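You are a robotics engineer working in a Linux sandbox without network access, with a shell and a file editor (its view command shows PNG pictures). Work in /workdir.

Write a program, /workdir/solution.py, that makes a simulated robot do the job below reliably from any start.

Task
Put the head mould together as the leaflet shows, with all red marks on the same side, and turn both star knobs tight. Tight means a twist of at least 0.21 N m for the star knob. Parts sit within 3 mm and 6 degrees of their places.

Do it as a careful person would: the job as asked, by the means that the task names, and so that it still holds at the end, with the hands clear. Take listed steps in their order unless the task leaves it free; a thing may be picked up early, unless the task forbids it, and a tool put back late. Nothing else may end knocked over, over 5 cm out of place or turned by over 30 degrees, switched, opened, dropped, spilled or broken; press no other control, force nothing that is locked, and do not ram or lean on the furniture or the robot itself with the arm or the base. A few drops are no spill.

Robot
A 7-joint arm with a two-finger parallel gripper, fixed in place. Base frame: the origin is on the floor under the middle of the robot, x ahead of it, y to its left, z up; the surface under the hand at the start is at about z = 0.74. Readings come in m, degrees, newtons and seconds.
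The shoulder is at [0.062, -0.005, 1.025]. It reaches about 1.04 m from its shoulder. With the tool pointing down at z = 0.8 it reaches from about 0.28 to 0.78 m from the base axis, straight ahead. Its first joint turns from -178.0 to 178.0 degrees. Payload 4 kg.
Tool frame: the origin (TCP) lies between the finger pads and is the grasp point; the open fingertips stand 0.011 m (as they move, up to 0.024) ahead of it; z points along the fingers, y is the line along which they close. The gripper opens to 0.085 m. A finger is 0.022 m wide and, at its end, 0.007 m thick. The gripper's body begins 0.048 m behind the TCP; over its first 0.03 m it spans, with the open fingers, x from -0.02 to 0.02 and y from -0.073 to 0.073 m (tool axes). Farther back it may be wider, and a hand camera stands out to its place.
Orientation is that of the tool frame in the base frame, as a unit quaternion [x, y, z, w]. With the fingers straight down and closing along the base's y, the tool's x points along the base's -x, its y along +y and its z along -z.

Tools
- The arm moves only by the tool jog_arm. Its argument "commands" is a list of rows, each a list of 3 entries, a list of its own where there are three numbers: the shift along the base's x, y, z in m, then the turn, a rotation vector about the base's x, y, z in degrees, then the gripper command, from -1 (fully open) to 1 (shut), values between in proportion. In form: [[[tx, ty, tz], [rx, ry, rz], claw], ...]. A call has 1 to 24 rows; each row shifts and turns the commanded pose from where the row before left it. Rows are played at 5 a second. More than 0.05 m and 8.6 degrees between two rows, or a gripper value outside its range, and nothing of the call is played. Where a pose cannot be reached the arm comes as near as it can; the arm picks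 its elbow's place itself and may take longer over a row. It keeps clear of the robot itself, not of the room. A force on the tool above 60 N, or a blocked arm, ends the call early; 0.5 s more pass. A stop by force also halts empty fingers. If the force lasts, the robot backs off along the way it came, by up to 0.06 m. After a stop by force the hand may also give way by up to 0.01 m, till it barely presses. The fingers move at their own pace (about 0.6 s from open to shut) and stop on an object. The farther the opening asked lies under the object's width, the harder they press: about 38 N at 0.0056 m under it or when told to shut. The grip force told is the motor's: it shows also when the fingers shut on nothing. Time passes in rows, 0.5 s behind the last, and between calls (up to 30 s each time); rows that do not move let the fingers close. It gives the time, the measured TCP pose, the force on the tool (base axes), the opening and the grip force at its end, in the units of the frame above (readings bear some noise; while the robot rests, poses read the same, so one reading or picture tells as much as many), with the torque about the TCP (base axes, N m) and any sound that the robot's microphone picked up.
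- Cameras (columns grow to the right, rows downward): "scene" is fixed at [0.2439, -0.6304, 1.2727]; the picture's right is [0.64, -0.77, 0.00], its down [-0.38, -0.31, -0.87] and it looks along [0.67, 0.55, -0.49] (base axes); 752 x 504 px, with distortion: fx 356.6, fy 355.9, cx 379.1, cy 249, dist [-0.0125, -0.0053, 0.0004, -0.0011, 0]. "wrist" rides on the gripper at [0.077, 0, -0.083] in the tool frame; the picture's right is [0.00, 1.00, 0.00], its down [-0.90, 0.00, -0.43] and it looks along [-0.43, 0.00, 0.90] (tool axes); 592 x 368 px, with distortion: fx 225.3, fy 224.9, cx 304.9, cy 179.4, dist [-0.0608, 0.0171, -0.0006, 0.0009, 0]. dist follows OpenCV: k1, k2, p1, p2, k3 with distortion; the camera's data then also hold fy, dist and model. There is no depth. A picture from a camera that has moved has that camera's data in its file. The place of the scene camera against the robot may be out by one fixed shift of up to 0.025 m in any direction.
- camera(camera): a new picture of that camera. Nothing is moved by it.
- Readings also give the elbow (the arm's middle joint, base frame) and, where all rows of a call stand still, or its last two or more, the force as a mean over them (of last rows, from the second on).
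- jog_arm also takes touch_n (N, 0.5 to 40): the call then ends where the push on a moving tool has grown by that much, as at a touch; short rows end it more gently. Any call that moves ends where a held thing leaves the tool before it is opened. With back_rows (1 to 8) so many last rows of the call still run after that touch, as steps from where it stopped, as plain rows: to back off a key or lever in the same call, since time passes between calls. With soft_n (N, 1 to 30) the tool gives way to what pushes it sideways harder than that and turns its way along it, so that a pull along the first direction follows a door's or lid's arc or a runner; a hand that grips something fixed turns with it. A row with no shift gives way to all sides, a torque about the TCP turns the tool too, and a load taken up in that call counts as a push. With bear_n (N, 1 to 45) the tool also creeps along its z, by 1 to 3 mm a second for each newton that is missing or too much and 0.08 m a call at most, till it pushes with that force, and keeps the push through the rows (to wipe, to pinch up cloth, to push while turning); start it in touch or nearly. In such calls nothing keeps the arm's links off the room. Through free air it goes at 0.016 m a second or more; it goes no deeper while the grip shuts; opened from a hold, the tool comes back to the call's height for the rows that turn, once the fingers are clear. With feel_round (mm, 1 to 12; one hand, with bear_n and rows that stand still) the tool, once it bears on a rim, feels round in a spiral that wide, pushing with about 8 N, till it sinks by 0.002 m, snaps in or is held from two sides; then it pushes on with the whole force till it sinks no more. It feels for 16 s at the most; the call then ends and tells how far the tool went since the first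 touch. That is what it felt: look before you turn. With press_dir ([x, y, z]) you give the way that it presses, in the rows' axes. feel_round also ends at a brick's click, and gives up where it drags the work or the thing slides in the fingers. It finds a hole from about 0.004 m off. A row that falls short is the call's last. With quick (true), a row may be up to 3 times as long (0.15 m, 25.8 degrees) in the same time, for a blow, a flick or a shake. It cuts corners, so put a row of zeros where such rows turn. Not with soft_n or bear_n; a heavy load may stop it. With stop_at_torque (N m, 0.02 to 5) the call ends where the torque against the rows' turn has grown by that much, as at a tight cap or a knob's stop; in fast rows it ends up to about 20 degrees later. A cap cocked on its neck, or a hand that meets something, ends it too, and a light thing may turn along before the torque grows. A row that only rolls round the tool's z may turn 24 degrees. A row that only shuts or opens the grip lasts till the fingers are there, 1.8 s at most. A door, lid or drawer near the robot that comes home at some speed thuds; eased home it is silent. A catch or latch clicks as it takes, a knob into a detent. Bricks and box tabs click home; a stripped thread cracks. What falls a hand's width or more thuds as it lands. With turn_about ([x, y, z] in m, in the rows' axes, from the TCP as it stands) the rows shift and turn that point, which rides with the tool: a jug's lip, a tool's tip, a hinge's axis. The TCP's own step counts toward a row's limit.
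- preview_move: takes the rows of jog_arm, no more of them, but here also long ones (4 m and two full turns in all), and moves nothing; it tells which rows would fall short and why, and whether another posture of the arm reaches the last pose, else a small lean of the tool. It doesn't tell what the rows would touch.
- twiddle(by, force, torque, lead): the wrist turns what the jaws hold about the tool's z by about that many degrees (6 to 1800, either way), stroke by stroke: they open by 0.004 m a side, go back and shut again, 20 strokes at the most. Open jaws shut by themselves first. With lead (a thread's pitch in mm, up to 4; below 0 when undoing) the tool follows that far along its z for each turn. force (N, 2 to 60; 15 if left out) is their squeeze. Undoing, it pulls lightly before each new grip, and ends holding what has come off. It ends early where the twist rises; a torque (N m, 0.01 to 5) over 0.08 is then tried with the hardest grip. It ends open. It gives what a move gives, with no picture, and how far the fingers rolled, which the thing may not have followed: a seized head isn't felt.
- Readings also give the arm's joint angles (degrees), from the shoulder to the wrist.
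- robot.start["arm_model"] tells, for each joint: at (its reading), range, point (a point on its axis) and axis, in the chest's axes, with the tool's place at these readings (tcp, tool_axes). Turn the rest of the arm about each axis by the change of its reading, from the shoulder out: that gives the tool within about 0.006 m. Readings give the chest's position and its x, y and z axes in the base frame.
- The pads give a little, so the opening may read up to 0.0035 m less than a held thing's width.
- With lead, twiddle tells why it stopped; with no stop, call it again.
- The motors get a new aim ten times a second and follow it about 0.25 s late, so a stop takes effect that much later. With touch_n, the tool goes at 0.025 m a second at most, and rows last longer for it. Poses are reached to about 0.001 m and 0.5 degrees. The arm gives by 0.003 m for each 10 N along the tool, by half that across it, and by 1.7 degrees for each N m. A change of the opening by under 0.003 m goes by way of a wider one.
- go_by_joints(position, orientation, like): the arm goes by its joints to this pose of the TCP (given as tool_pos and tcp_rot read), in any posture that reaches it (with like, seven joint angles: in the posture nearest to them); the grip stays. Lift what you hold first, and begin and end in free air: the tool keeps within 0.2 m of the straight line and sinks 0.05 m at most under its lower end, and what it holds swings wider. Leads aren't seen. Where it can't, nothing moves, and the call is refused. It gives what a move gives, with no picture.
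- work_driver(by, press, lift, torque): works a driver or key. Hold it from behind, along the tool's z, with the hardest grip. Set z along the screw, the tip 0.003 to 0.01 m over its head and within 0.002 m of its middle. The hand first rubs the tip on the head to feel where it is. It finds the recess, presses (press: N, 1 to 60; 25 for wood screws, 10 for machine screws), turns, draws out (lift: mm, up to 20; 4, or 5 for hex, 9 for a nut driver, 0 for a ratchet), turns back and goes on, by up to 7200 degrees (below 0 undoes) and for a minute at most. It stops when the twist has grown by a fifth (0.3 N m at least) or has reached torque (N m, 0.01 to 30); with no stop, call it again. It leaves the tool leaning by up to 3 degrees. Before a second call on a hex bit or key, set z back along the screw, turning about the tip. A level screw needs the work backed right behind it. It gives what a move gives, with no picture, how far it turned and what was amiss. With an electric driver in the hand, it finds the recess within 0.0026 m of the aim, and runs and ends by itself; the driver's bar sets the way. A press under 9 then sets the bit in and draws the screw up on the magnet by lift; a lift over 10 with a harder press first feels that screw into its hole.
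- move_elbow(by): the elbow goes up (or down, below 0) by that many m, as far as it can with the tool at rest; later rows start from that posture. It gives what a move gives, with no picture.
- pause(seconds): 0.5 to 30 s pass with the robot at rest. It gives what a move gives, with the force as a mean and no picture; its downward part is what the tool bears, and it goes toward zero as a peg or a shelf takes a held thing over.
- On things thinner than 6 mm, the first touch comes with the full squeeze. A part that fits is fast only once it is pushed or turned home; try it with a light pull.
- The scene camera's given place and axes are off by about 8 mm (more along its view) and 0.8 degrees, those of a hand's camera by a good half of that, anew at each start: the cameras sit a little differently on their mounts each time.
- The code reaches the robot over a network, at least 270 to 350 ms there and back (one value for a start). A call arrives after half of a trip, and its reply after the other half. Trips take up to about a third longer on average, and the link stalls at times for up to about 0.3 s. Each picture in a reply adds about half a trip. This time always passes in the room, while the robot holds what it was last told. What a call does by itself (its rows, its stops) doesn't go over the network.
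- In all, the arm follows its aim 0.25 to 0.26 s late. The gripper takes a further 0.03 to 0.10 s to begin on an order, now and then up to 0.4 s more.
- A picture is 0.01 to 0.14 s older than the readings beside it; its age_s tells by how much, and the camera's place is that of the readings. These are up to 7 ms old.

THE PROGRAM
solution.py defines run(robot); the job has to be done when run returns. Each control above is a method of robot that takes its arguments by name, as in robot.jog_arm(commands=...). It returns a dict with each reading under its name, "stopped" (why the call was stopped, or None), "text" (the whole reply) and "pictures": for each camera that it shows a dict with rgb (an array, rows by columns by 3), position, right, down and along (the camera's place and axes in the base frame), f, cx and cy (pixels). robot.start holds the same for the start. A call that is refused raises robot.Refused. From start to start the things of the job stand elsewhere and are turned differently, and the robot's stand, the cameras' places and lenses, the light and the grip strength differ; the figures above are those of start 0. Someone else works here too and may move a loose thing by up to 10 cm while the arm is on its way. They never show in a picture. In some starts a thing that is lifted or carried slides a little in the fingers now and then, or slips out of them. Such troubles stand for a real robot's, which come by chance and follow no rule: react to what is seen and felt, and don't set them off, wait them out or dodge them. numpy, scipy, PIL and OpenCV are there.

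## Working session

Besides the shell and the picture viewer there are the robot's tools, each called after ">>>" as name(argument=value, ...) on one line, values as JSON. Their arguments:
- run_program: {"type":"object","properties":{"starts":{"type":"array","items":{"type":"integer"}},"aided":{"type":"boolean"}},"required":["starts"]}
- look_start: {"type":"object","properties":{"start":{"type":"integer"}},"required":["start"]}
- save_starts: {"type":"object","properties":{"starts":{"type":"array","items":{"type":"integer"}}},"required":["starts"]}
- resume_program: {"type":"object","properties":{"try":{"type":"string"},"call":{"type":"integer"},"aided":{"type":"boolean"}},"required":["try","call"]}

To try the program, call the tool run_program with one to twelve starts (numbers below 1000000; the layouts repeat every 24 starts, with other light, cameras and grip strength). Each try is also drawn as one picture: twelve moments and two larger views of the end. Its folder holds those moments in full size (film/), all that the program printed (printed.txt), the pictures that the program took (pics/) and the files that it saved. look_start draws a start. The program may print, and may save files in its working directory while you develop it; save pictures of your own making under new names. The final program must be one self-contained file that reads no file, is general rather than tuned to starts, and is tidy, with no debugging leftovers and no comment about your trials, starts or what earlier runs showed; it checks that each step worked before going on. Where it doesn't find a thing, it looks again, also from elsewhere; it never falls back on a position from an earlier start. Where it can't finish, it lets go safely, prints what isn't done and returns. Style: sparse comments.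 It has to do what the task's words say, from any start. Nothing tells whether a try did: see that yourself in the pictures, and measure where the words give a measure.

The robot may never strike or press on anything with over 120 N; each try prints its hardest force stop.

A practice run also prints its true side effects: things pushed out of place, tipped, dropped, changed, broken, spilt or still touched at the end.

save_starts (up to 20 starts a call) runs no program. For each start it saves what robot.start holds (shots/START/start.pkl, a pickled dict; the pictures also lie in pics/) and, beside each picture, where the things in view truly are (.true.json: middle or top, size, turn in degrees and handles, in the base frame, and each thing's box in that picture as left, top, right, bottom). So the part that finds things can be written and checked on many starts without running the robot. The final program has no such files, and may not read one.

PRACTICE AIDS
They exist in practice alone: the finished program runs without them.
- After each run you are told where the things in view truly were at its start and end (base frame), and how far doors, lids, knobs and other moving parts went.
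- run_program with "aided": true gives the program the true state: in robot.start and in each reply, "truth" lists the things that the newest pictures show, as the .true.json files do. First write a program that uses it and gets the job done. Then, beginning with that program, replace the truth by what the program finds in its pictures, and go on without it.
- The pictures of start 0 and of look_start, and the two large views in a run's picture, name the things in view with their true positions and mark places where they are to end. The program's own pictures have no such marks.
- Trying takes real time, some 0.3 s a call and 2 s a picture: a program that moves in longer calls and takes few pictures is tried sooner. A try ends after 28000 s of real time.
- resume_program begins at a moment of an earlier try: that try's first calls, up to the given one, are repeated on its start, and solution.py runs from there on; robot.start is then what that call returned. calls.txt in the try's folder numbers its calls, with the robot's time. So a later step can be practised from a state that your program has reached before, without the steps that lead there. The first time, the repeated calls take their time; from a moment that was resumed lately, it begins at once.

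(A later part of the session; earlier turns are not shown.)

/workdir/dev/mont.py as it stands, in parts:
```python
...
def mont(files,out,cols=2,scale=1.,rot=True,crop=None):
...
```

```bash
cd /workdir; ls; ls dev runs; cat dev/mot0.py; cat dev/phys0.py
```

```text
dev
lst.py
pics
runs
shots
solution.py
start0
dev:
P8.pkl
P8b.pkl
col.py
hand.py
m1.py
m2.py
m3.py
meas.py
mont.py
mot0.py
phys.py
phys0.py

runs:
003_start22
004_start22
005_start8
006_start8
007_start8
008_start8
009_start8
010_start8
011_start8
012_start10
012_start11
012_start12
012_start19
012_start2
012_start3
012_start5
012_start7
import numpy as np, cv2, pickle, os, sys, time
from scipy.spatial.transform import Rotation as Rot
CAM=np.array([0.077,0,-0.083]); CAM_AL=np.array([-0.43,0,0.903])
def down(yaw=0.,pitch=0.):
    return Rot.from_euler('z',yaw,degrees=True)*Rot.from_euler('y',180-pitch,degrees=True)
def wrap(a): return (a+180)%360-180
class Chain:
    def __init__(s,start):
        m=start['arm_model']; A=np.array(start['chest axes']); o=np.array(start['chest position'])
        s.q0=np.radians(m['at']); s.lim=np.radians(m['range']); s.pts=np.array(m['point'])@A+o
        s.ax=np.array(m['axis'])@A; s.ax/=np.linalg.norm(s.ax,axis=1)[:,None]
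        s.tcp=np.array(m['tcp'])@A+o; s.R=Rot.from_matrix((np.array(m['tool_axes'])@A).T).as_matrix()
    def fk(s,q):
        R=np.eye(3);t=np.zeros(3);P=[];W=[]
        for p,w,T in zip(s.pts,s.ax,Rot.from_rotvec(s.ax*(q-s.q0)[:,None]).as_matrix()):
            P.append(R@p+t);W.append(R@w); t=t+R@(p-T@p);R=R@T
        return R@s.tcp+t,R@s.R,np.array(P),np.array(W)
    def ik(s,p,R):
        R=R.as_matrix(); w=p-R[:,2]*0.31-s.pts[0]; az=np.arctan2(w[1],w[0]); yaw=np.arctan2(-R[0,1],R[1,1]); best=None
        r=np.radians(wrap(np.degrees(yaw-az)+180))
        for roll in [r]+([r-2*np.pi*np.sign(r)] if abs(r)>2.4 else []):
            q=np.array([az,0.7,0,1.4,0,1.0,roll])
            for it in range(60):
                tp,tR,P,W=s.fk(q); e=np.r_[p-tp,0.3*Rot.from_matrix(R@tR.T).as_rotvec()]
                J=np.vstack([np.cross(W,tp-P).T,0.3*W.T])
                lo,hi=s.lim[:,0]+0.25,s.lim[:,1]-np.array([.25,.2,.25,.05,.25,.1,.25]); over=np.clip(q,lo,hi)-q; wl=0.3*(over!=0); wp=np.array([0,0,.003,0,0,0,0])
                A=np.vstack([J,np.diag(wl),np.diag(wp),0.004*np.eye(7)]); b=np.r_[e,wl*over,-wp*q,np.zeros(7)]
                d=np.linalg.lstsq(A,b,rcond=None)[0]; q=q+d*min(1,0.4*0.95**it/max(abs(d).max(),1e-9))
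                if abs(d).max()<1e-3: break
            tp,tR,P,W=s.fk(q); err=np.linalg.norm(np.r_[p-tp,0.3*Rot.from_matrix(R@tR.T).as_rotvec()])
            c=err*100+abs(q[2])
            if best is None or c<best[0]: best=(c,q,err)
        return np.degrees(best[1]),best[2]
class Arm:
    def __init__(s,robot):
        s.r=robot; s.last=robot.start; s.sync(); s.g=-1.; s.chain=Chain(robot.start)
    def sync(s):
        s.p=np.array(s.last['tool_pos']); s.R=Rot.from_quat(s.last['tcp_rot'])
    def go(s,p=None,R=None,g=None,step=0.04,turn=8.,**kw):
        p=s.p if p is None else np.array(p,float); R=s.R if R is None else R
        if g is not None: s.g=g
        d=p-s.p; rv=(R*s.R.inv()).as_rotvec(degrees=True)
        n=max(1,int(np.ceil(max(np.linalg.norm(d)/step,np.linalg.norm(rv)/turn))))
        rows=[[list(d/n),list(rv/n),s.g]]*n
        for i in range(0,n,24):
            s.last=s.r.jog_arm(commands=rows[i:i+24],**kw)
            if s.last['stopped'] or 'out of reach' in s.last['text']:
                print('STOP',s.last['stopped'],[l for l in s.last['text'].split('\n') if 'reach' in l]); s.sync(); return s.last
        s.p=p; s.R=R
        return s.last
    def travel(s,p,R):
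        p=np.array(p,float); q,err=s.chain.ik(p,R)
        if err>0.004: print('no ik',p,err); return None
        try: s.last=s.r.go_by_joints(position=list(p),orientation=list(R.as_quat()),like=list(q))
        except s.r.Refused as e: print('refused',e); return None
        s.p=p;s.R=R; s.q=q
        return s.last
    def look(s,target,dist,yaw,pitch,zs=0.93):
        R=down(yaw,pitch)
        p=np.array(target)-R.apply(CAM_AL)*dist-R.apply(CAM)
        if s.chain.ik(p,R)[1]>0.004: return None
        if s.p[2]<zs: s.go([s.p[0],s.p[1],zs])
        if s.travel([p[0],p[1],max(zs,p[2])],R) is None: return None
        if p[2]<zs: s.go(p)
        s.last=s.r.pause(seconds=0.5)
        return s.r.camera(camera='wrist')
def claw(g): return float(np.clip(1-2*g/0.085,-1,1))
def ahead(g): return 0.011+(np.sqrt(0.0571**2-(g/2-0.005)**2)-0.04305)*0.925
def show(a,tag):
    r=a.last; print(tag,r['t'],np.round((r['tool_pos']-a.p)*1000,1),'z',round(r['tool_pos'][2]*1000-740,1),np.round((Rot.from_quat(r['tcp_rot'])*a.R.inv()).as_rotvec(degrees=True),2),r['contact_force'],r['torque'],r['finger_gap'],r['finger_force'],{k:v for k,v in r.items() if k not in ('text','t','tool_pos','tcp_rot','contact_force','torque','finger_gap','finger_force','joint angles','elbow',"joints allow a turn about the tool's z of",'chest position','chest axes','truth','pictures') and v and 'stopped in' not in k})
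def settle(a,p,R,n=3):
    for i in range(n):
        e=np.array(p)-a.last['tool_pos']; r=R*Rot.from_quat(a.last['tcp_rot']).inv()
        if np.linalg.norm(e[:2])<0.0004: break
        e=e*0.5; r=Rot.identity()
        a.last=a.r.jog_arm(commands=[[list(e),list(r.as_rotvec(degrees=True)),a.g],[[0,0,0],[0,0,0],a.g]]); a.p=a.p+e; a.R=r*a.R
LOG=[]
def snap(a,tag):
    r=a.r.camera(camera='wrist'); LOG.append((tag,{k:v for k,v in a.last.items() if k!='pictures'},r['pictures']['wrist'],r.get('truth')))

def pick(a,xy,zf,yaw,w,tip,pitch=0):
    R=down(yaw,pitch); p=np.array([*xy,zf+tip+0.008])-R.apply([0,0,ahead(w)-0.008]); top=np.array([*p[:2],0.93])
    a.go([a.p[0],a.p[1],0.93]); a.travel(top,R); a.go(p+[0,0,0.04],g=claw(w+0.025)); snap(a,'pre'); a.go(p,step=0.015); settle(a,p,R)
    snap(a,'open'); a.go(g=claw(w+0.006)); a.go(g=1); show(a,'grip'); snap(a,'grip'); off=Rot.from_euler('z',-yaw,degrees=True).apply(a.last['tool_pos']-np.array([*xy,zf])); off[1]=0
    a.go(top,step=0.025); snap(a,'lift'); return off,pitch,w
def place(a,h,xy,zf,yaw,depth,release=True):
    off,pitch,w=h; R=down(yaw,pitch); p=np.array([*xy,zf])+Rot.from_euler('z',yaw,degrees=True).apply(off); top=np.array([*p[:2],0.93])
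    a.travel(top,R); a.go(p+[0,0,depth+0.008],step=0.025); settle(a,p+[0,0,depth+0.008],R,4); snap(a,'over')
    a.go(a.p-[0,0,depth+0.012],step=0.003,touch_n=5); show(a,f'seat (want {p[2]*1000-740:.1f})'); snap(a,'seat')
    if not release: return
    a.go(g=claw(w+0.012)); a.go(top-[0,0,0.03],step=0.025); snap(a,'after')
by=-159.33; ex=np.array([np.cos(np.radians(by)),np.sin(np.radians(by))]); B=np.array([0.49067,0.04779])
def near(a):
    t=LOG[-1][3]; x=min(t,key=lambda x:np.linalg.norm(np.array(x['centre'])-a.last['tool_pos'])); print('  truth',x)
```

```bash
cd /workdir; cat dev/meas.py; cat solution.py; cat dev/mont.py; cat lst.py
```

```text
import numpy as np, cv2, pickle, json
from scipy.spatial.transform import Rotation as Rot
from scipy.optimize import least_squares
from scipy.ndimage import map_coordinates
# units: mm in the part frame
class V:
    def __init__(s,pic):
        s.pic=pic; s.rgb=pic['rgb']; s.im=cv2.GaussianBlur(pic['rgb'].astype(np.float32),(0,0),0.6)
        s.R0=Rot.from_matrix(np.array([pic['right'],pic['down'],pic['along']]).T).as_matrix(); s.p0=np.array(pic['position'])*1000
        g=cv2.GaussianBlur(pic['rgb'],(0,0),1.).max(2)
        s.mask=np.zeros(g.shape,np.uint8)
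        for poly in ([(225,215),(190,220),(130,280),(60,290),(0,340),(0,368),(225,368),(200,320),(235,250)],[(385,215),(420,220),(480,280),(550,290),(592,330),(592,368),(390,368),(410,320),(375,250)],[(200,335),(420,335),(420,368),(200,368)]):
            cv2.fillPoly(s.mask,[np.array(poly)],1)
    def cam(s,P):
        return s.R0@Rot.from_rotvec([P['hrx'],P['hry'],P['hrz']],degrees=True).as_matrix(), s.p0+s.R0@[P['hx'],P['hy'],P['hz']]
    def proj(s,X,P):
        R,p=s.cam(P); c=(X-p)@R; x=c[:,0]/c[:,2]; y=c[:,1]/c[:,2]; k1,k2,p1,p2,k3=s.pic['dist']; k1=k1+P['k1']; r=x*x+y*y; d=1+k1*r+k2*r*r
        return np.c_[(s.pic['f']+P['f'])*(x*d+2*p1*x*y+p2*(r+2*x*x))+s.pic['cx']+P['cx'],(s.pic['fy']+P['f']+P['fy'])*(y*d+p1*(r+2*y*y)+2*p2*x*y)+s.pic['cy']+P['cy']]
CAL=dict(hrx=0,hry=0,hrz=0,hx=0,hy=0,hz=0,f=0,fy=0,cx=0,cy=0,k1=0)
class M:
    def __init__(s,eye): s.eye=eye; s.X=[];s.T=[];s.boxes=[];s.cyls=[];s.tag=[];s.ok=[]
    def add(s,X,T,tag,ok=None): s.X.append(X);s.T.append(T);s.tag+= [tag]*len(X); s.ok.append(np.ones(len(X),bool) if ok is None else ok)
    def seg(s,a,b,n,tag=''):
        a=np.array(a,float);b=np.array(b,float);t=np.linspace(0.1,0.9,n)[:,None]; s.add(a+(b-a)*t,np.tile((b-a)/np.linalg.norm(b-a),(n,1)),tag)
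    def rect(s,cx,cy,z,lx,ly,nx,ny,tag=''):
        for q in (-1,1):
            s.seg((cx-lx/2,cy+q*ly/2,z),(cx+lx/2,cy+q*ly/2,z),nx,tag+'x'); s.seg((cx+q*lx/2,cy-ly/2,z),(cx+q*lx/2,cy+ly/2,z),ny,tag+'y')
    def ell(s,cx,cy,z,dx,dy,n,tag=''):
        a=np.arange(n)*2*np.pi/n; T=np.c_[-dx*np.sin(a),dy*np.cos(a),0*a]
        s.add(np.c_[cx+dx/2*np.cos(a),cy+dy/2*np.sin(a),z+0*a],T/np.linalg.norm(T,axis=1)[:,None],tag)
    def circ(s,cx,cy,z,d,n,tag=''): s.ell(cx,cy,z,d,d,n,tag)
    def cyl(s,cx,cy,z0,z1,d,n,tag=''):
        v=s.eye[:2]-[cx,cy]; D=np.linalg.norm(v); a=np.arctan2(v[1],v[0]); b=np.arccos(min(1,d/2/D))
        for q in (-1,1):
            x,y=cx+d/2*np.cos(a+q*b),cy+d/2*np.sin(a+q*b); s.seg((x,y,z0),(x,y,z1),n,tag)
        s.cyls.append((cx,cy,z0,z1,d/2))
    def box(s,cx,cy,z0,z1,lx,ly): s.boxes.append((np.array([cx-lx/2,cy-ly/2,z0]),np.array([cx+lx/2,cy+ly/2,z1])))
    def vis(s):
        X=np.vstack(s.X); D=s.eye-X; ok=np.concatenate(s.ok); e=0.05
        for lo,hi in s.boxes:
            a=(lo+e-X)/D;b=(hi-e-X)/D; t0=np.minimum(a,b).max(1);t1=np.maximum(a,b).min(1); ok&=~((t1>t0)&(t1>0))
        for cx,cy,z0,z1,r in s.cyls:
            o=X[:,:2]-[cx,cy];A=(D[:,:2]**2).sum(1);B=(o*D[:,:2]).sum(1);C=(o*o).sum(1)-(r-e)**2;q=B*B-A*C;sq=np.sqrt(np.maximum(q,0))
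            a=(z0+e-X[:,2])/D[:,2];b=(z1-e-X[:,2])/D[:,2]
            t0=np.maximum((-B-sq)/A,np.minimum(a,b));t1=np.minimum((-B+sq)/A,np.maximum(a,b)); ok&=~((q>0)&(t1>t0)&(t1>0))
        return ok
def pose(P,n): return (Rot.from_euler('z',P[n+'_a'],degrees=True)*Rot.from_rotvec([P.get(n+'_rx',0),P.get(n+'_ry',0),0],degrees=True)).as_matrix(),np.array([P[n+'_x'],P[n+'_y'],P.get(n+'_z',0)+P['zt']])
def world(v,P,n,fn):
    R,t=pose(P,n); m=M((v.cam(P)[1]-t)@R); fn(m,P); return m,np.vstack(m.X)@R.T+t,np.vstack(m.T)@R.T
def search(v,u,t,rng):
    n=np.c_[-t[:,1],t[:,0]]; s=np.arange(-rng-1,rng+1.01,0.25); w=np.array([-1,0,1.])
    q=u[:,None,None,:]+s[None,:,None,None]*n[:,None,None,:]+w[None,None,:,None]*t[:,None,None,:]
    I=np.stack([map_coordinates(v.im[...,c],[q[...,1],q[...,0]],order=3,prefilter=False,mode='nearest').mean(2) for c in range(3)],-1)
    g=np.linalg.norm(I[:,4:]-I[:,:-4],axis=2); s=s[2:-2]
    pk=(g[:,1:-1]>=g[:,:-2])&(g[:,1:-1]>g[:,2:]); sc=np.where(pk,np.sqrt(g[:,1:-1])*np.exp(-0.5*(s[1:-1]/(0.7*rng))**2),0); i=sc.argmax(1)+1; k=np.arange(len(u))
    a,b,c=g[k,i-1],g[k,i],g[k,i+1]; off=s[i]+0.25*0.5*(a-c)/np.minimum(a-2*b+c,-1e-6)
    return u+off[:,None]*n,n,np.where(sc.max(1)>0,b,0)
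def fit(obs,P,free,rngs,thr=6,verbose=True):
    P=dict(P)
    for rng in rngs:
        data=[]
        for v,n,fn in obs:
            m,X,T=world(v,P,n,fn); ok=m.vis(); u=v.proj(X,P); t=v.proj(X+T*0.1,P)-u; tl=np.linalg.norm(t,axis=1); t/=tl[:,None]
            ok&=(u[:,0]>5)&(u[:,0]<586)&(u[:,1]>5)&(u[:,1]<362)&(tl>0.02); ui=np.clip(u.astype(int),0,[591,367]); ok&=v.mask[ui[:,1],ui[:,0]]==0
            idx=np.where(ok)[0]
            if len(idx)==0: continue
            e,nn,g=search(v,u[idx],t[idx],rng); k=g>thr; data.append((v,n,fn,idx[k],e[k],nn[k],np.array(m.tag)[idx[k]]))
        x0=np.array([P[k] for k in free],float)
        def res(x,split=False):
            Q=dict(P);Q.update(zip(free,x0+x)); r=[((v.proj(world(v,Q,n,fn)[1][i],Q)-e)*nn).sum(1) for v,n,fn,i,e,nn,_ in data]
            return r if split else np.concatenate(r+[x*0.02])
        def jac(x):
            r=res(x); return np.stack([(res(x+1e-4*np.eye(len(x))[i])-r)/1e-4 for i in range(len(x))],1)
        x=np.zeros(len(free)); J=jac(x); r0=res(x); c=max(0.35,rng/5)
        for _ in range(20):
            r=r0+J@x; w=1/(1+(r/c)**2); x=np.linalg.solve(J.T@(J*w[:,None]),-J.T@(r0*w))
        rs=res(x,True); P.update(zip(free,x0+x)); r=np.concatenate(rs)
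    sd=np.sqrt(np.diag(np.linalg.inv(J.T@(J*w[:,None]))))*1.48*np.median(abs(r))
    if verbose:
        print('n',len(r),'mad px',1.48*np.median(abs(r)),'per view',[round(float(1.48*np.median(abs(q))),2) for q in rs])
        print(', '.join(f'{k}={P[k]:.2f}±{s:.2f}' if k!='k1' else f'k1={P[k]:.4f}±{s:.4f}' for k,s in zip(free,sd)))
    return P
def draw(v,P,objs,sc=3,pad=15):
    us=[]
    for n,fn in objs:
        m,X,T=world(v,P,n,fn); us.append(v.proj(X[m.vis()],P))
    u=np.vstack(us); lo=np.clip(u.min(0)-pad,0,[580,360]).astype(int); hi=np.clip(u.max(0)+pad,10,[592,368]).astype(int)
    im=cv2.resize(v.rgb[lo[1]:hi[1],lo[0]:hi[0],::-1],None,fx=sc,fy=sc,interpolation=cv2.INTER_CUBIC)
    for p in (u-lo+0.5)*sc-0.5: cv2.circle(im,(int(round(p[0])),int(round(p[1]))),1,(255,0,255),-1)
    return im
def base(m,P):
    H=P['H'];m.rect(0,0,H,P['BL'],P['BW'],40,20,'top'); m.box(0,0,0,H-P['pd'],180,84)
    for q in (-1,1):
        m.box(0,q*(42+P['pw']/2)/2,0,H,180,42-P['pw']/2); m.box(q*(90+P['po'])/2,0,0,H,90-P['po'],84)
        for r in (-1,1):
            m.seg((q*6,r*P['pw']/2,H),(q*P['po'],r*P['pw']/2,H),10)
            m.seg((q*6,r*P['pw']/2,H-P['pd']),(q*P['po'],r*P['pw']/2,H-P['pd']),10)
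        m.seg((q*P['po'],-24,H),(q*P['po'],24,H),10);m.seg((q*P['po'],-24,H-P['pd']),(q*P['po'],24,H-P['pd']),10)
        m.circ(q*P['px'],P['py'],H-P['pd'],P['hd'],20)
        m.cyl(q*P['sx'],0,H,P['sh'],P['sd'],8);m.cyl(q*P['sx'],0,P['sh'],P['st'],P['td'],5);m.circ(q*P['sx'],0,P['st'],P['tt'],14);m.circ(q*P['sx'],0,P['sh'],P['sd'],14)
    m.rect(0,0,P['rh'],P['rw'],P['rl'],3,10);m.box(0,0,0,P['rh'],P['rw'],P['rl'])
    m.rect(P['lx'],P['ly'],H,P['ll'],P['lw'],12,3)
def base0(m,P):
    H=P['H'];m.rect(0,0,H,P['BL'],P['BW'],40,20,'top')
BP=dict(H=22,BL=180,BW=84,pd=6,pw=48,po=58,px=31,py=0,hd=17,sx=72,sh=70,sd=11,st=91,td=8,tt=6.5,rh=30,rw=9,rl=46,lx=-47,ly=-32,ll=50,lw=9)
def rect(v,P,n,z,ext,res=0.2):
    R,t=pose(P,n); x,y=np.meshgrid(np.arange(-ext[0],ext[0]+res/2,res),np.arange(ext[1],-ext[1]-res/2,-res))
    u=v.proj(np.c_[x.ravel(),y.ravel(),0*x.ravel()+z]@R.T+t,P).reshape(*x.shape,2).astype(np.float32)
    return cv2.remap(v.rgb[...,::-1],u,None,cv2.INTER_CUBIC)
import numpy as np, cv2, pickle, os, sys, time
from scipy.spatial.transform import Rotation as Rot
CAM=np.array([0.077,0,-0.083]); CAM_AL=np.array([-0.43,0,0.903])
def down(yaw=0.,pitch=0.):
    return Rot.from_euler('z',yaw,degrees=True)*Rot.from_euler('y',180-pitch,degrees=True)
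def wrap(a): return (a+180)%360-180
class Chain:
    def __init__(s,start):
        m=start['arm_model']; A=np.array(start['chest axes']); o=np.array(start['chest position'])
        s.q0=np.radians(m['at']); s.lim=np.radians(m['range']); s.pts=np.array(m['point'])@A+o
        s.ax=np.array(m['axis'])@A; s.ax/=np.linalg.norm(s.ax,axis=1)[:,None]
        s.tcp=np.array(m['tcp'])@A+o; s.R=Rot.from_matrix((np.array(m['tool_axes'])@A).T).as_matrix()
    def fk(s,q):
        R=np.eye(3);t=np.zeros(3);P=[];W=[]
        for p,w,T in zip(s.pts,s.ax,Rot.from_rotvec(s.ax*(q-s.q0)[:,None]).as_matrix()):
            P.append(R@p+t);W.append(R@w); t=t+R@(p-T@p);R=R@T
        return R@s.tcp+t,R@s.R,np.array(P),np.array(W)
    def ik(s,p,R):
        R=R.as_matrix(); w=p-R[:,2]*0.31-s.pts[0]; az=np.arctan2(w[1],w[0]); yaw=np.arctan2(-R[0,1],R[1,1]); best=None
        r=np.radians(wrap(np.degrees(yaw-az)+180))
        for roll in [r]+([r-2*np.pi*np.sign(r)] if abs(r)>2.4 else []):
            q=np.array([az,0.7,0,1.4,0,1.0,roll])
            for it in range(60):
                tp,tR,P,W=s.fk(q); e=np.r_[p-tp,0.3*Rot.from_matrix(R@tR.T).as_rotvec()]
                J=np.vstack([np.cross(W,tp-P).T,0.3*W.T])
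                lo,hi=s.lim[:,0]+0.25,s.lim[:,1]-np.array([.25,.2,.25,.05,.25,.1,.25]); over=np.clip(q,lo,hi)-q; wl=0.3*(over!=0); wp=np.array([0,0,.003,0,0,0,0])
                A=np.vstack([J,np.diag(wl),np.diag(wp),0.004*np.eye(7)]); b=np.r_[e,wl*over,-wp*q,np.zeros(7)]
                d=np.linalg.lstsq(A,b,rcond=None)[0]; q=q+d*min(1,0.4*0.95**it/max(abs(d).max(),1e-9))
                if abs(d).max()<1e-3: break
            tp,tR,P,W=s.fk(q); err=np.linalg.norm(np.r_[p-tp,0.3*Rot.from_matrix(R@tR.T).as_rotvec()])
            c=err*100+abs(q[2])
            if best is None or c<best[0]: best=(c,q,err)
        return np.degrees(best[1]),best[2]
class Arm:
    def __init__(s,robot):
        s.r=robot; s.last=robot.start; s.sync(); s.g=-1.; s.chain=Chain(robot.start)
    def sync(s):
        s.p=np.array(s.last['tool_pos']); s.R=Rot.from_quat(s.last['tcp_rot'])
    def go(s,p=None,R=None,g=None,step=0.04,turn=8.,**kw):
        p=s.p if p is None else np.array(p,float); R=s.R if R is None else R
        if g is not None: s.g=g
        d=p-s.p; rv=(R*s.R.inv()).as_rotvec(degrees=True)
        n=max(1,int(np.ceil(max(np.linalg.norm(d)/step,np.linalg.norm(rv)/turn))))
        rows=[[list(d/n),list(rv/n),s.g]]*n
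        for i in range(0,n,24):
            s.last=s.r.jog_arm(commands=rows[i:i+24],**kw)
            if s.last['stopped'] or 'out of reach' in s.last['text']:
                print('STOP',s.last['stopped'],[l for l in s.last['text'].split('\n') if 'reach' in l]); s.sync(); return s.last
        s.p=p; s.R=R
        return s.last
    def travel(s,p,R):
        p=np.array(p,float); q,err=s.chain.ik(p,R)
        if err>0.004: print('no ik',p,err); return None
        try: s.last=s.r.go_by_joints(position=list(p),orientation=list(R.as_quat()),like=list(q))
        except s.r.Refused as e: print('refused',e); return None
        s.p=p;s.R=R; s.q=q
        return s.last
    def look(s,target,dist,yaw,pitch,zs=0.93):
        R=down(yaw,pitch)
        p=np.array(target)-R.apply(CAM_AL)*dist-R.apply(CAM)
        if s.chain.ik(p,R)[1]>0.004: return None
        if s.p[2]<zs: s.go([s.p[0],s.p[1],zs])
        if s.travel([p[0],p[1],max(zs,p[2])],R) is None: return None
        if p[2]<zs: s.go(p)
        s.last=s.r.pause(seconds=0.5)
        return s.r.camera(camera='wrist')
def run(robot):
    a=Arm(robot); log=[]; T0=time.time()
    def L(tag,t,d,yaw,pitch):
        R=down(yaw,pitch); p=np.array(t)-R.apply(CAM_AL)*d-R.apply(CAM)
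        if a.travel(p,R) is None: return
        r=robot.camera(camera='wrist')
        log.append((tag,{k:v for k,v in a.last.items() if k!='pictures'},r['pictures']['wrist'],r['truth']))
    def pol(r,az,z): return [0.06+r*np.cos(np.radians(az)),r*np.sin(np.radians(az)),z]
    for az in (0,-50):
        L('high',pol(0.45,az,1.16),0,az+180,-30)
        b=[x for x in log[-1][3] if x['name']=='mould base']
        if b and abs(np.degrees(np.arctan2(b[0]['centre'][1],b[0]['centre'][0]))-az)<30: break
    B=np.array(b[0]['centre']); B[2]=0.766; az=np.degrees(np.arctan2(B[1],B[0]-0.06))
    for y,pt,d in ((60,-15,0.22),(130,20,0.22),(230,20,0.22),(300,-15,0.22)): L('cal',B,d,az+y,pt)
    for d in (-42,-14,14,42): L('near',pol(0.42,az+d,1.04),0,az+d+180,-22)
    for d in (36,18,0,-18,-36): L('far',pol(0.66,az+d,1.04),0,az+d+180,-28)
    pickle.dump(log,open('log.pkl','wb')); print(time.time()-T0)
import cv2,sys,numpy as np,os
def mont(files,out,cols=2,scale=1.,rot=True,crop=None):
    ims=[]
    for f in files:
        im=cv2.imread(f) if isinstance(f,str) else f
        if crop: im=im[crop[1]:crop[3],crop[0]:crop[2]]
        if rot: im=im[::-1,::-1]
        im=cv2.resize(im,None,fx=scale,fy=scale,interpolation=cv2.INTER_CUBIC if scale>1 else cv2.INTER_AREA)
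        if isinstance(f,str): cv2.putText(im,os.path.basename(f)[:12],(3,14),0,0.5,(0,255,255),1)
        ims.append(im)
    h=max(i.shape[0] for i in ims);w=max(i.shape[1] for i in ims)
    ims=[np.pad(i,((0,h-i.shape[0]),(0,w-i.shape[1]),(0,0))) for i in ims]
    while len(ims)%cols: ims.append(ims[0]*0)
    cv2.imwrite(out,np.vstack([np.hstack(ims[i:i+cols]) for i in range(0,len(ims),cols)]))
if __name__=='__main__':
    import argparse
    p=argparse.ArgumentParser();p.add_argument('f',nargs='+');p.add_argument('-o',default='/tmp/a.png');p.add_argument('-c',type=int,default=2);p.add_argument('-s',type=float,default=1);p.add_argument('-n',action='store_true');p.add_argument('--crop',type=int,nargs=4)
    a=p.parse_args();mont(a.f,a.o,a.c,a.s,not a.n,a.crop)
import json,pickle,sys
def things(s):
    seen={}
    for c in ['scene','wrist']:
        for t in json.load(open(f'shots/{s}/pics/000_{c}.true.json'))['things']:
            seen[(t['name'],tuple(t['centre']))]=t
    return [seen[k] for k in sorted(seen)]
if __name__=='__main__':
  sizes=set()
  for s in list(range(26))+[48,49]:
    d=pickle.load(open(f'shots/{s}/start.pkl','rb'))
    p=d['pictures']
    print('==',s,d['tool_pos'],d['tcp_rot'],d['chest position'],p['wrist']['f'],p['wrist']['rgb'].shape)
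    ab={'mould base':'B','core pin':'p','lower mould block':'L','upper mould block':'U','clamp plate':'C','sprue bush':'s','star knob':'k','block tray':'T'}
    print('  ',' '.join(f"{ab.get(t['name'],t['name'])}({t['centre'][0]*100:.0f},{t['centre'][1]*100:.0f},{t['yaw']:.0f}{',TILT%s'%t['tilt'] if t['tilt'] else ''})" for t in things(s)))
    for t in things(s): sizes.add((t['name'],tuple(t['size']),tuple(t['foot_top_z'])))
  for x in sorted(sizes):print(x)
```

```bash
cd /workdir; cat > /tmp/v.py <<'E'
import sys,pickle,cv2; sys.path.insert(0,'dev')
from mont import mont
L=pickle.load(open('runs/012_start3/log.pkl','rb'))
print([l[0] for l in L])
mont([L[i][2]['rgb'][...,::-1].copy() for i in (0,2,5,6,7,8,9,11,13)],'/tmp/a.png',3,1.0)
seen={}
for l in L:
    for t in l[3]: seen[(t['name'],tuple(t['centre']))]=t
for k in sorted(seen): print(seen[k]['name'],seen[k]['centre'],seen[k]['size'],seen[k]['yaw'])
print(L[3][1])
E
python3 /tmp/v.py
```

```text
['high', 'cal', 'cal', 'cal', 'cal', 'near', 'near', 'near', 'near', 'far', 'far', 'far', 'far', 'far']
block tray [0.612, 0.251, 0.748] [0.21, 0.2, 0.016] -100.0
clamp plate [0.69, -0.068, 0.745] [0.176, 0.048, 0.01] -102.0
core pin [0.619, -0.021, 0.756] [0.016, 0.016, 0.033] 14.0
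core pin [0.665, -0.403, 0.756] [0.016, 0.016, 0.033] 100.0
drilled block [0.75, -0.21, 0.75] [0.038, 0.038, 0.02] -90.0
large cub head [0.576, 0.564, 0.758] [0.041, 0.035, 0.029] -107.0
large cub head [0.576, 0.63, 0.758] [0.041, 0.035, 0.029] -93.0
large cub head [0.642, 0.563, 0.758] [0.041, 0.035, 0.029] -69.0
large cub head [0.642, 0.63, 0.758] [0.041, 0.035, 0.029] -83.0
leaflet [0.899, -0.044, 0.873] [0.42, 0.193, 0.265] -95.0
lower mould block [0.566, 0.216, 0.76] [0.052, 0.046, 0.032] -92.0
lower mould block [0.58, 0.299, 0.76] [0.052, 0.046, 0.032] -108.0
mould base [0.523, -0.066, 0.785] [0.18, 0.084, 0.091] 100.0
pin tray [0.612, -0.298, 0.748] [0.2, 0.18, 0.016] -90.0
sprue bush [0.756, -0.376, 0.763] [0.02, 0.02, 0.047] -105.0
star knob [0.354, -0.174, 0.75] [0.032, 0.028, 0.02] -77.0
star knob [0.557, -0.309, 0.754] [0.032, 0.028, 0.02] -54.0
upper mould block [0.505, 0.082, 0.752] [0.052, 0.046, 0.024] -155.0
upper mould block [0.565, 0.4, 0.752] [0.052, 0.046, 0.024] 20.0
{'stopped': None, 'text': 't: 27.2\ntool_pos: [0.5643, -0.0285, 0.8684]\ntcp_rot: [0.92, 0.351, -0.164, 0.063]\ncontact_force: [-0.7, 0.2, 0.2]\ntorque: [0.03, 0.0, 0.01]\nfinger_gap: 0.0851\nfinger_force: 0.1\njoint angles: [4.0, 47.4, -0.1, 71.2, 12.5, 77.9, 33.3]\nelbow: [0.3718, 0.0144, 1.3089]\nchest position: [0.0001, 0.0, 1.0248]\nchest axes: [[1.0, 0.0, 0.0], [0.0, 1.0, 0.0], [0.0, 0.0, 1.0]]', 't': 27.2, 'tool_pos': [0.5643, -0.0285, 0.8684], 'tcp_rot': [0.92, 0.351, -0.164, 0.063], 'contact_force': [-0.7, 0.2, 0.2], 'torque': [0.03, 0.0, 0.01], 'finger_gap': 0.0851, 'finger_force': 0.1, 'joint angles': [4.0, 47.4, -0.1, 71.2, 12.5, 77.9, 33.3], 'elbow': [0.3718, 0.0144, 1.3089], 'chest position': [0.0001, 0.0, 1.0248], 'chest axes': [[1.0, 0.0, 0.0], [0.0, 1.0, 0.0], [0.0, 0.0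, 1.0]], 'truth': [{'name': 'mould base', 'centre': [0.523, -0.066, 0.785], 'size': [0.18, 0.084, 0.091], 'yaw': 100.0, 'tilt': 0, 'foot_top_z': [0.74, 0.831]}, {'name': 'core pin', 'centre': [0.619, -0.021, 0.756], 'size': [0.016, 0.016, 0.033], 'yaw': 14.0, 'tilt': 0, 'foot_top_z': [0.74, 0.773]}, {'name': 'lower mould block', 'centre': [0.58, 0.299, 0.76], 'size': [0.052, 0.046, 0.032], 'yaw': -108.0, 'tilt': 0, 'foot_top_z': [0.744, 0.776]}, {'name': 'upper mould block', 'centre': [0.565, 0.4, 0.752], 'size': [0.052, 0.046, 0.024], 'yaw': 20.0, 'tilt': 0, 'foot_top_z': [0.74, 0.764]}, {'name': 'core pin', 'centre': [0.665, -0.403, 0.756], 'size': [0.016, 0.016, 0.033], 'yaw': 100.0, 'tilt': 0, 'foot_top_z': [0.74, 0.773]}, {'name': 'lower mould block', 'centre': [0.566, 0.216, 0.76], 'size': [0.052, 0.046, 0.032], 'yaw': -92.0, 'tilt': 0, 'foot_top_z': [0.744, 0.776]}, {'name': 'upper mould block', 'centre': [0.505, 0.082, 0.752], 'size': [0.052, 0.046, 0.024], 'yaw': -155.0, 'tilt': 0, 'foot_top_z': [0.74, 0.764]}, {'name': 'clamp plate', 'centre': [0.69, -0.068, 0.745], 'size': [0.176, 0.048, 0.01], 'yaw': -102.0, 'tilt': 0, 'foot_top_z': [0.74, 0.75]}, {'name': 'sprue bush', 'centre': [0.756, -0.376, 0.763], 'size': [0.02, 0.02, 0.047], 'yaw': -105.0, 'tilt': 0, 'foot_top_z': [0.74, 0.787]}, {'name': 'star knob', 'centre': [0.557, -0.309, 0.754], 'size': [0.032, 0.028, 0.02], 'yaw': -54.0, 'tilt': 0, 'foot_top_z': [0.744, 0.763]}, {'name': 'star knob', 'centre': [0.354, -0.174, 0.75], 'size': [0.032, 0.028, 0.02], 'yaw': -77.0, 'tilt': 0, 'foot_top_z': [0.74, 0.759]}, {'name': 'drilled block', 'centre': [0.75, -0.21, 0.75], 'size': [0.038, 0.038, 0.02], 'yaw': -90.0, 'tilt': 0, 'foot_top_z': [0.74, 0.76]}, {'name': 'pin tray', 'centre': [0.612, -0.298, 0.748], 'size':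 [0.2, 0.18, 0.016], 'yaw': -90.0, 'tilt': 0, 'foot_top_z': [0.74, 0.756]}, {'name': 'block tray', 'centre': [0.612, 0.251, 0.748], 'size': [0.21, 0.2, 0.016], 'yaw': -100.0, 'tilt': 0, 'foot_top_z': [0.74, 0.756]}, {'name': 'leaflet', 'centre': [0.899, -0.044, 0.873], 'size': [0.42, 0.193, 0.265], 'yaw': -95.0, 'tilt': 0, 'foot_top_z': [0.74, 1.005]}]}
```

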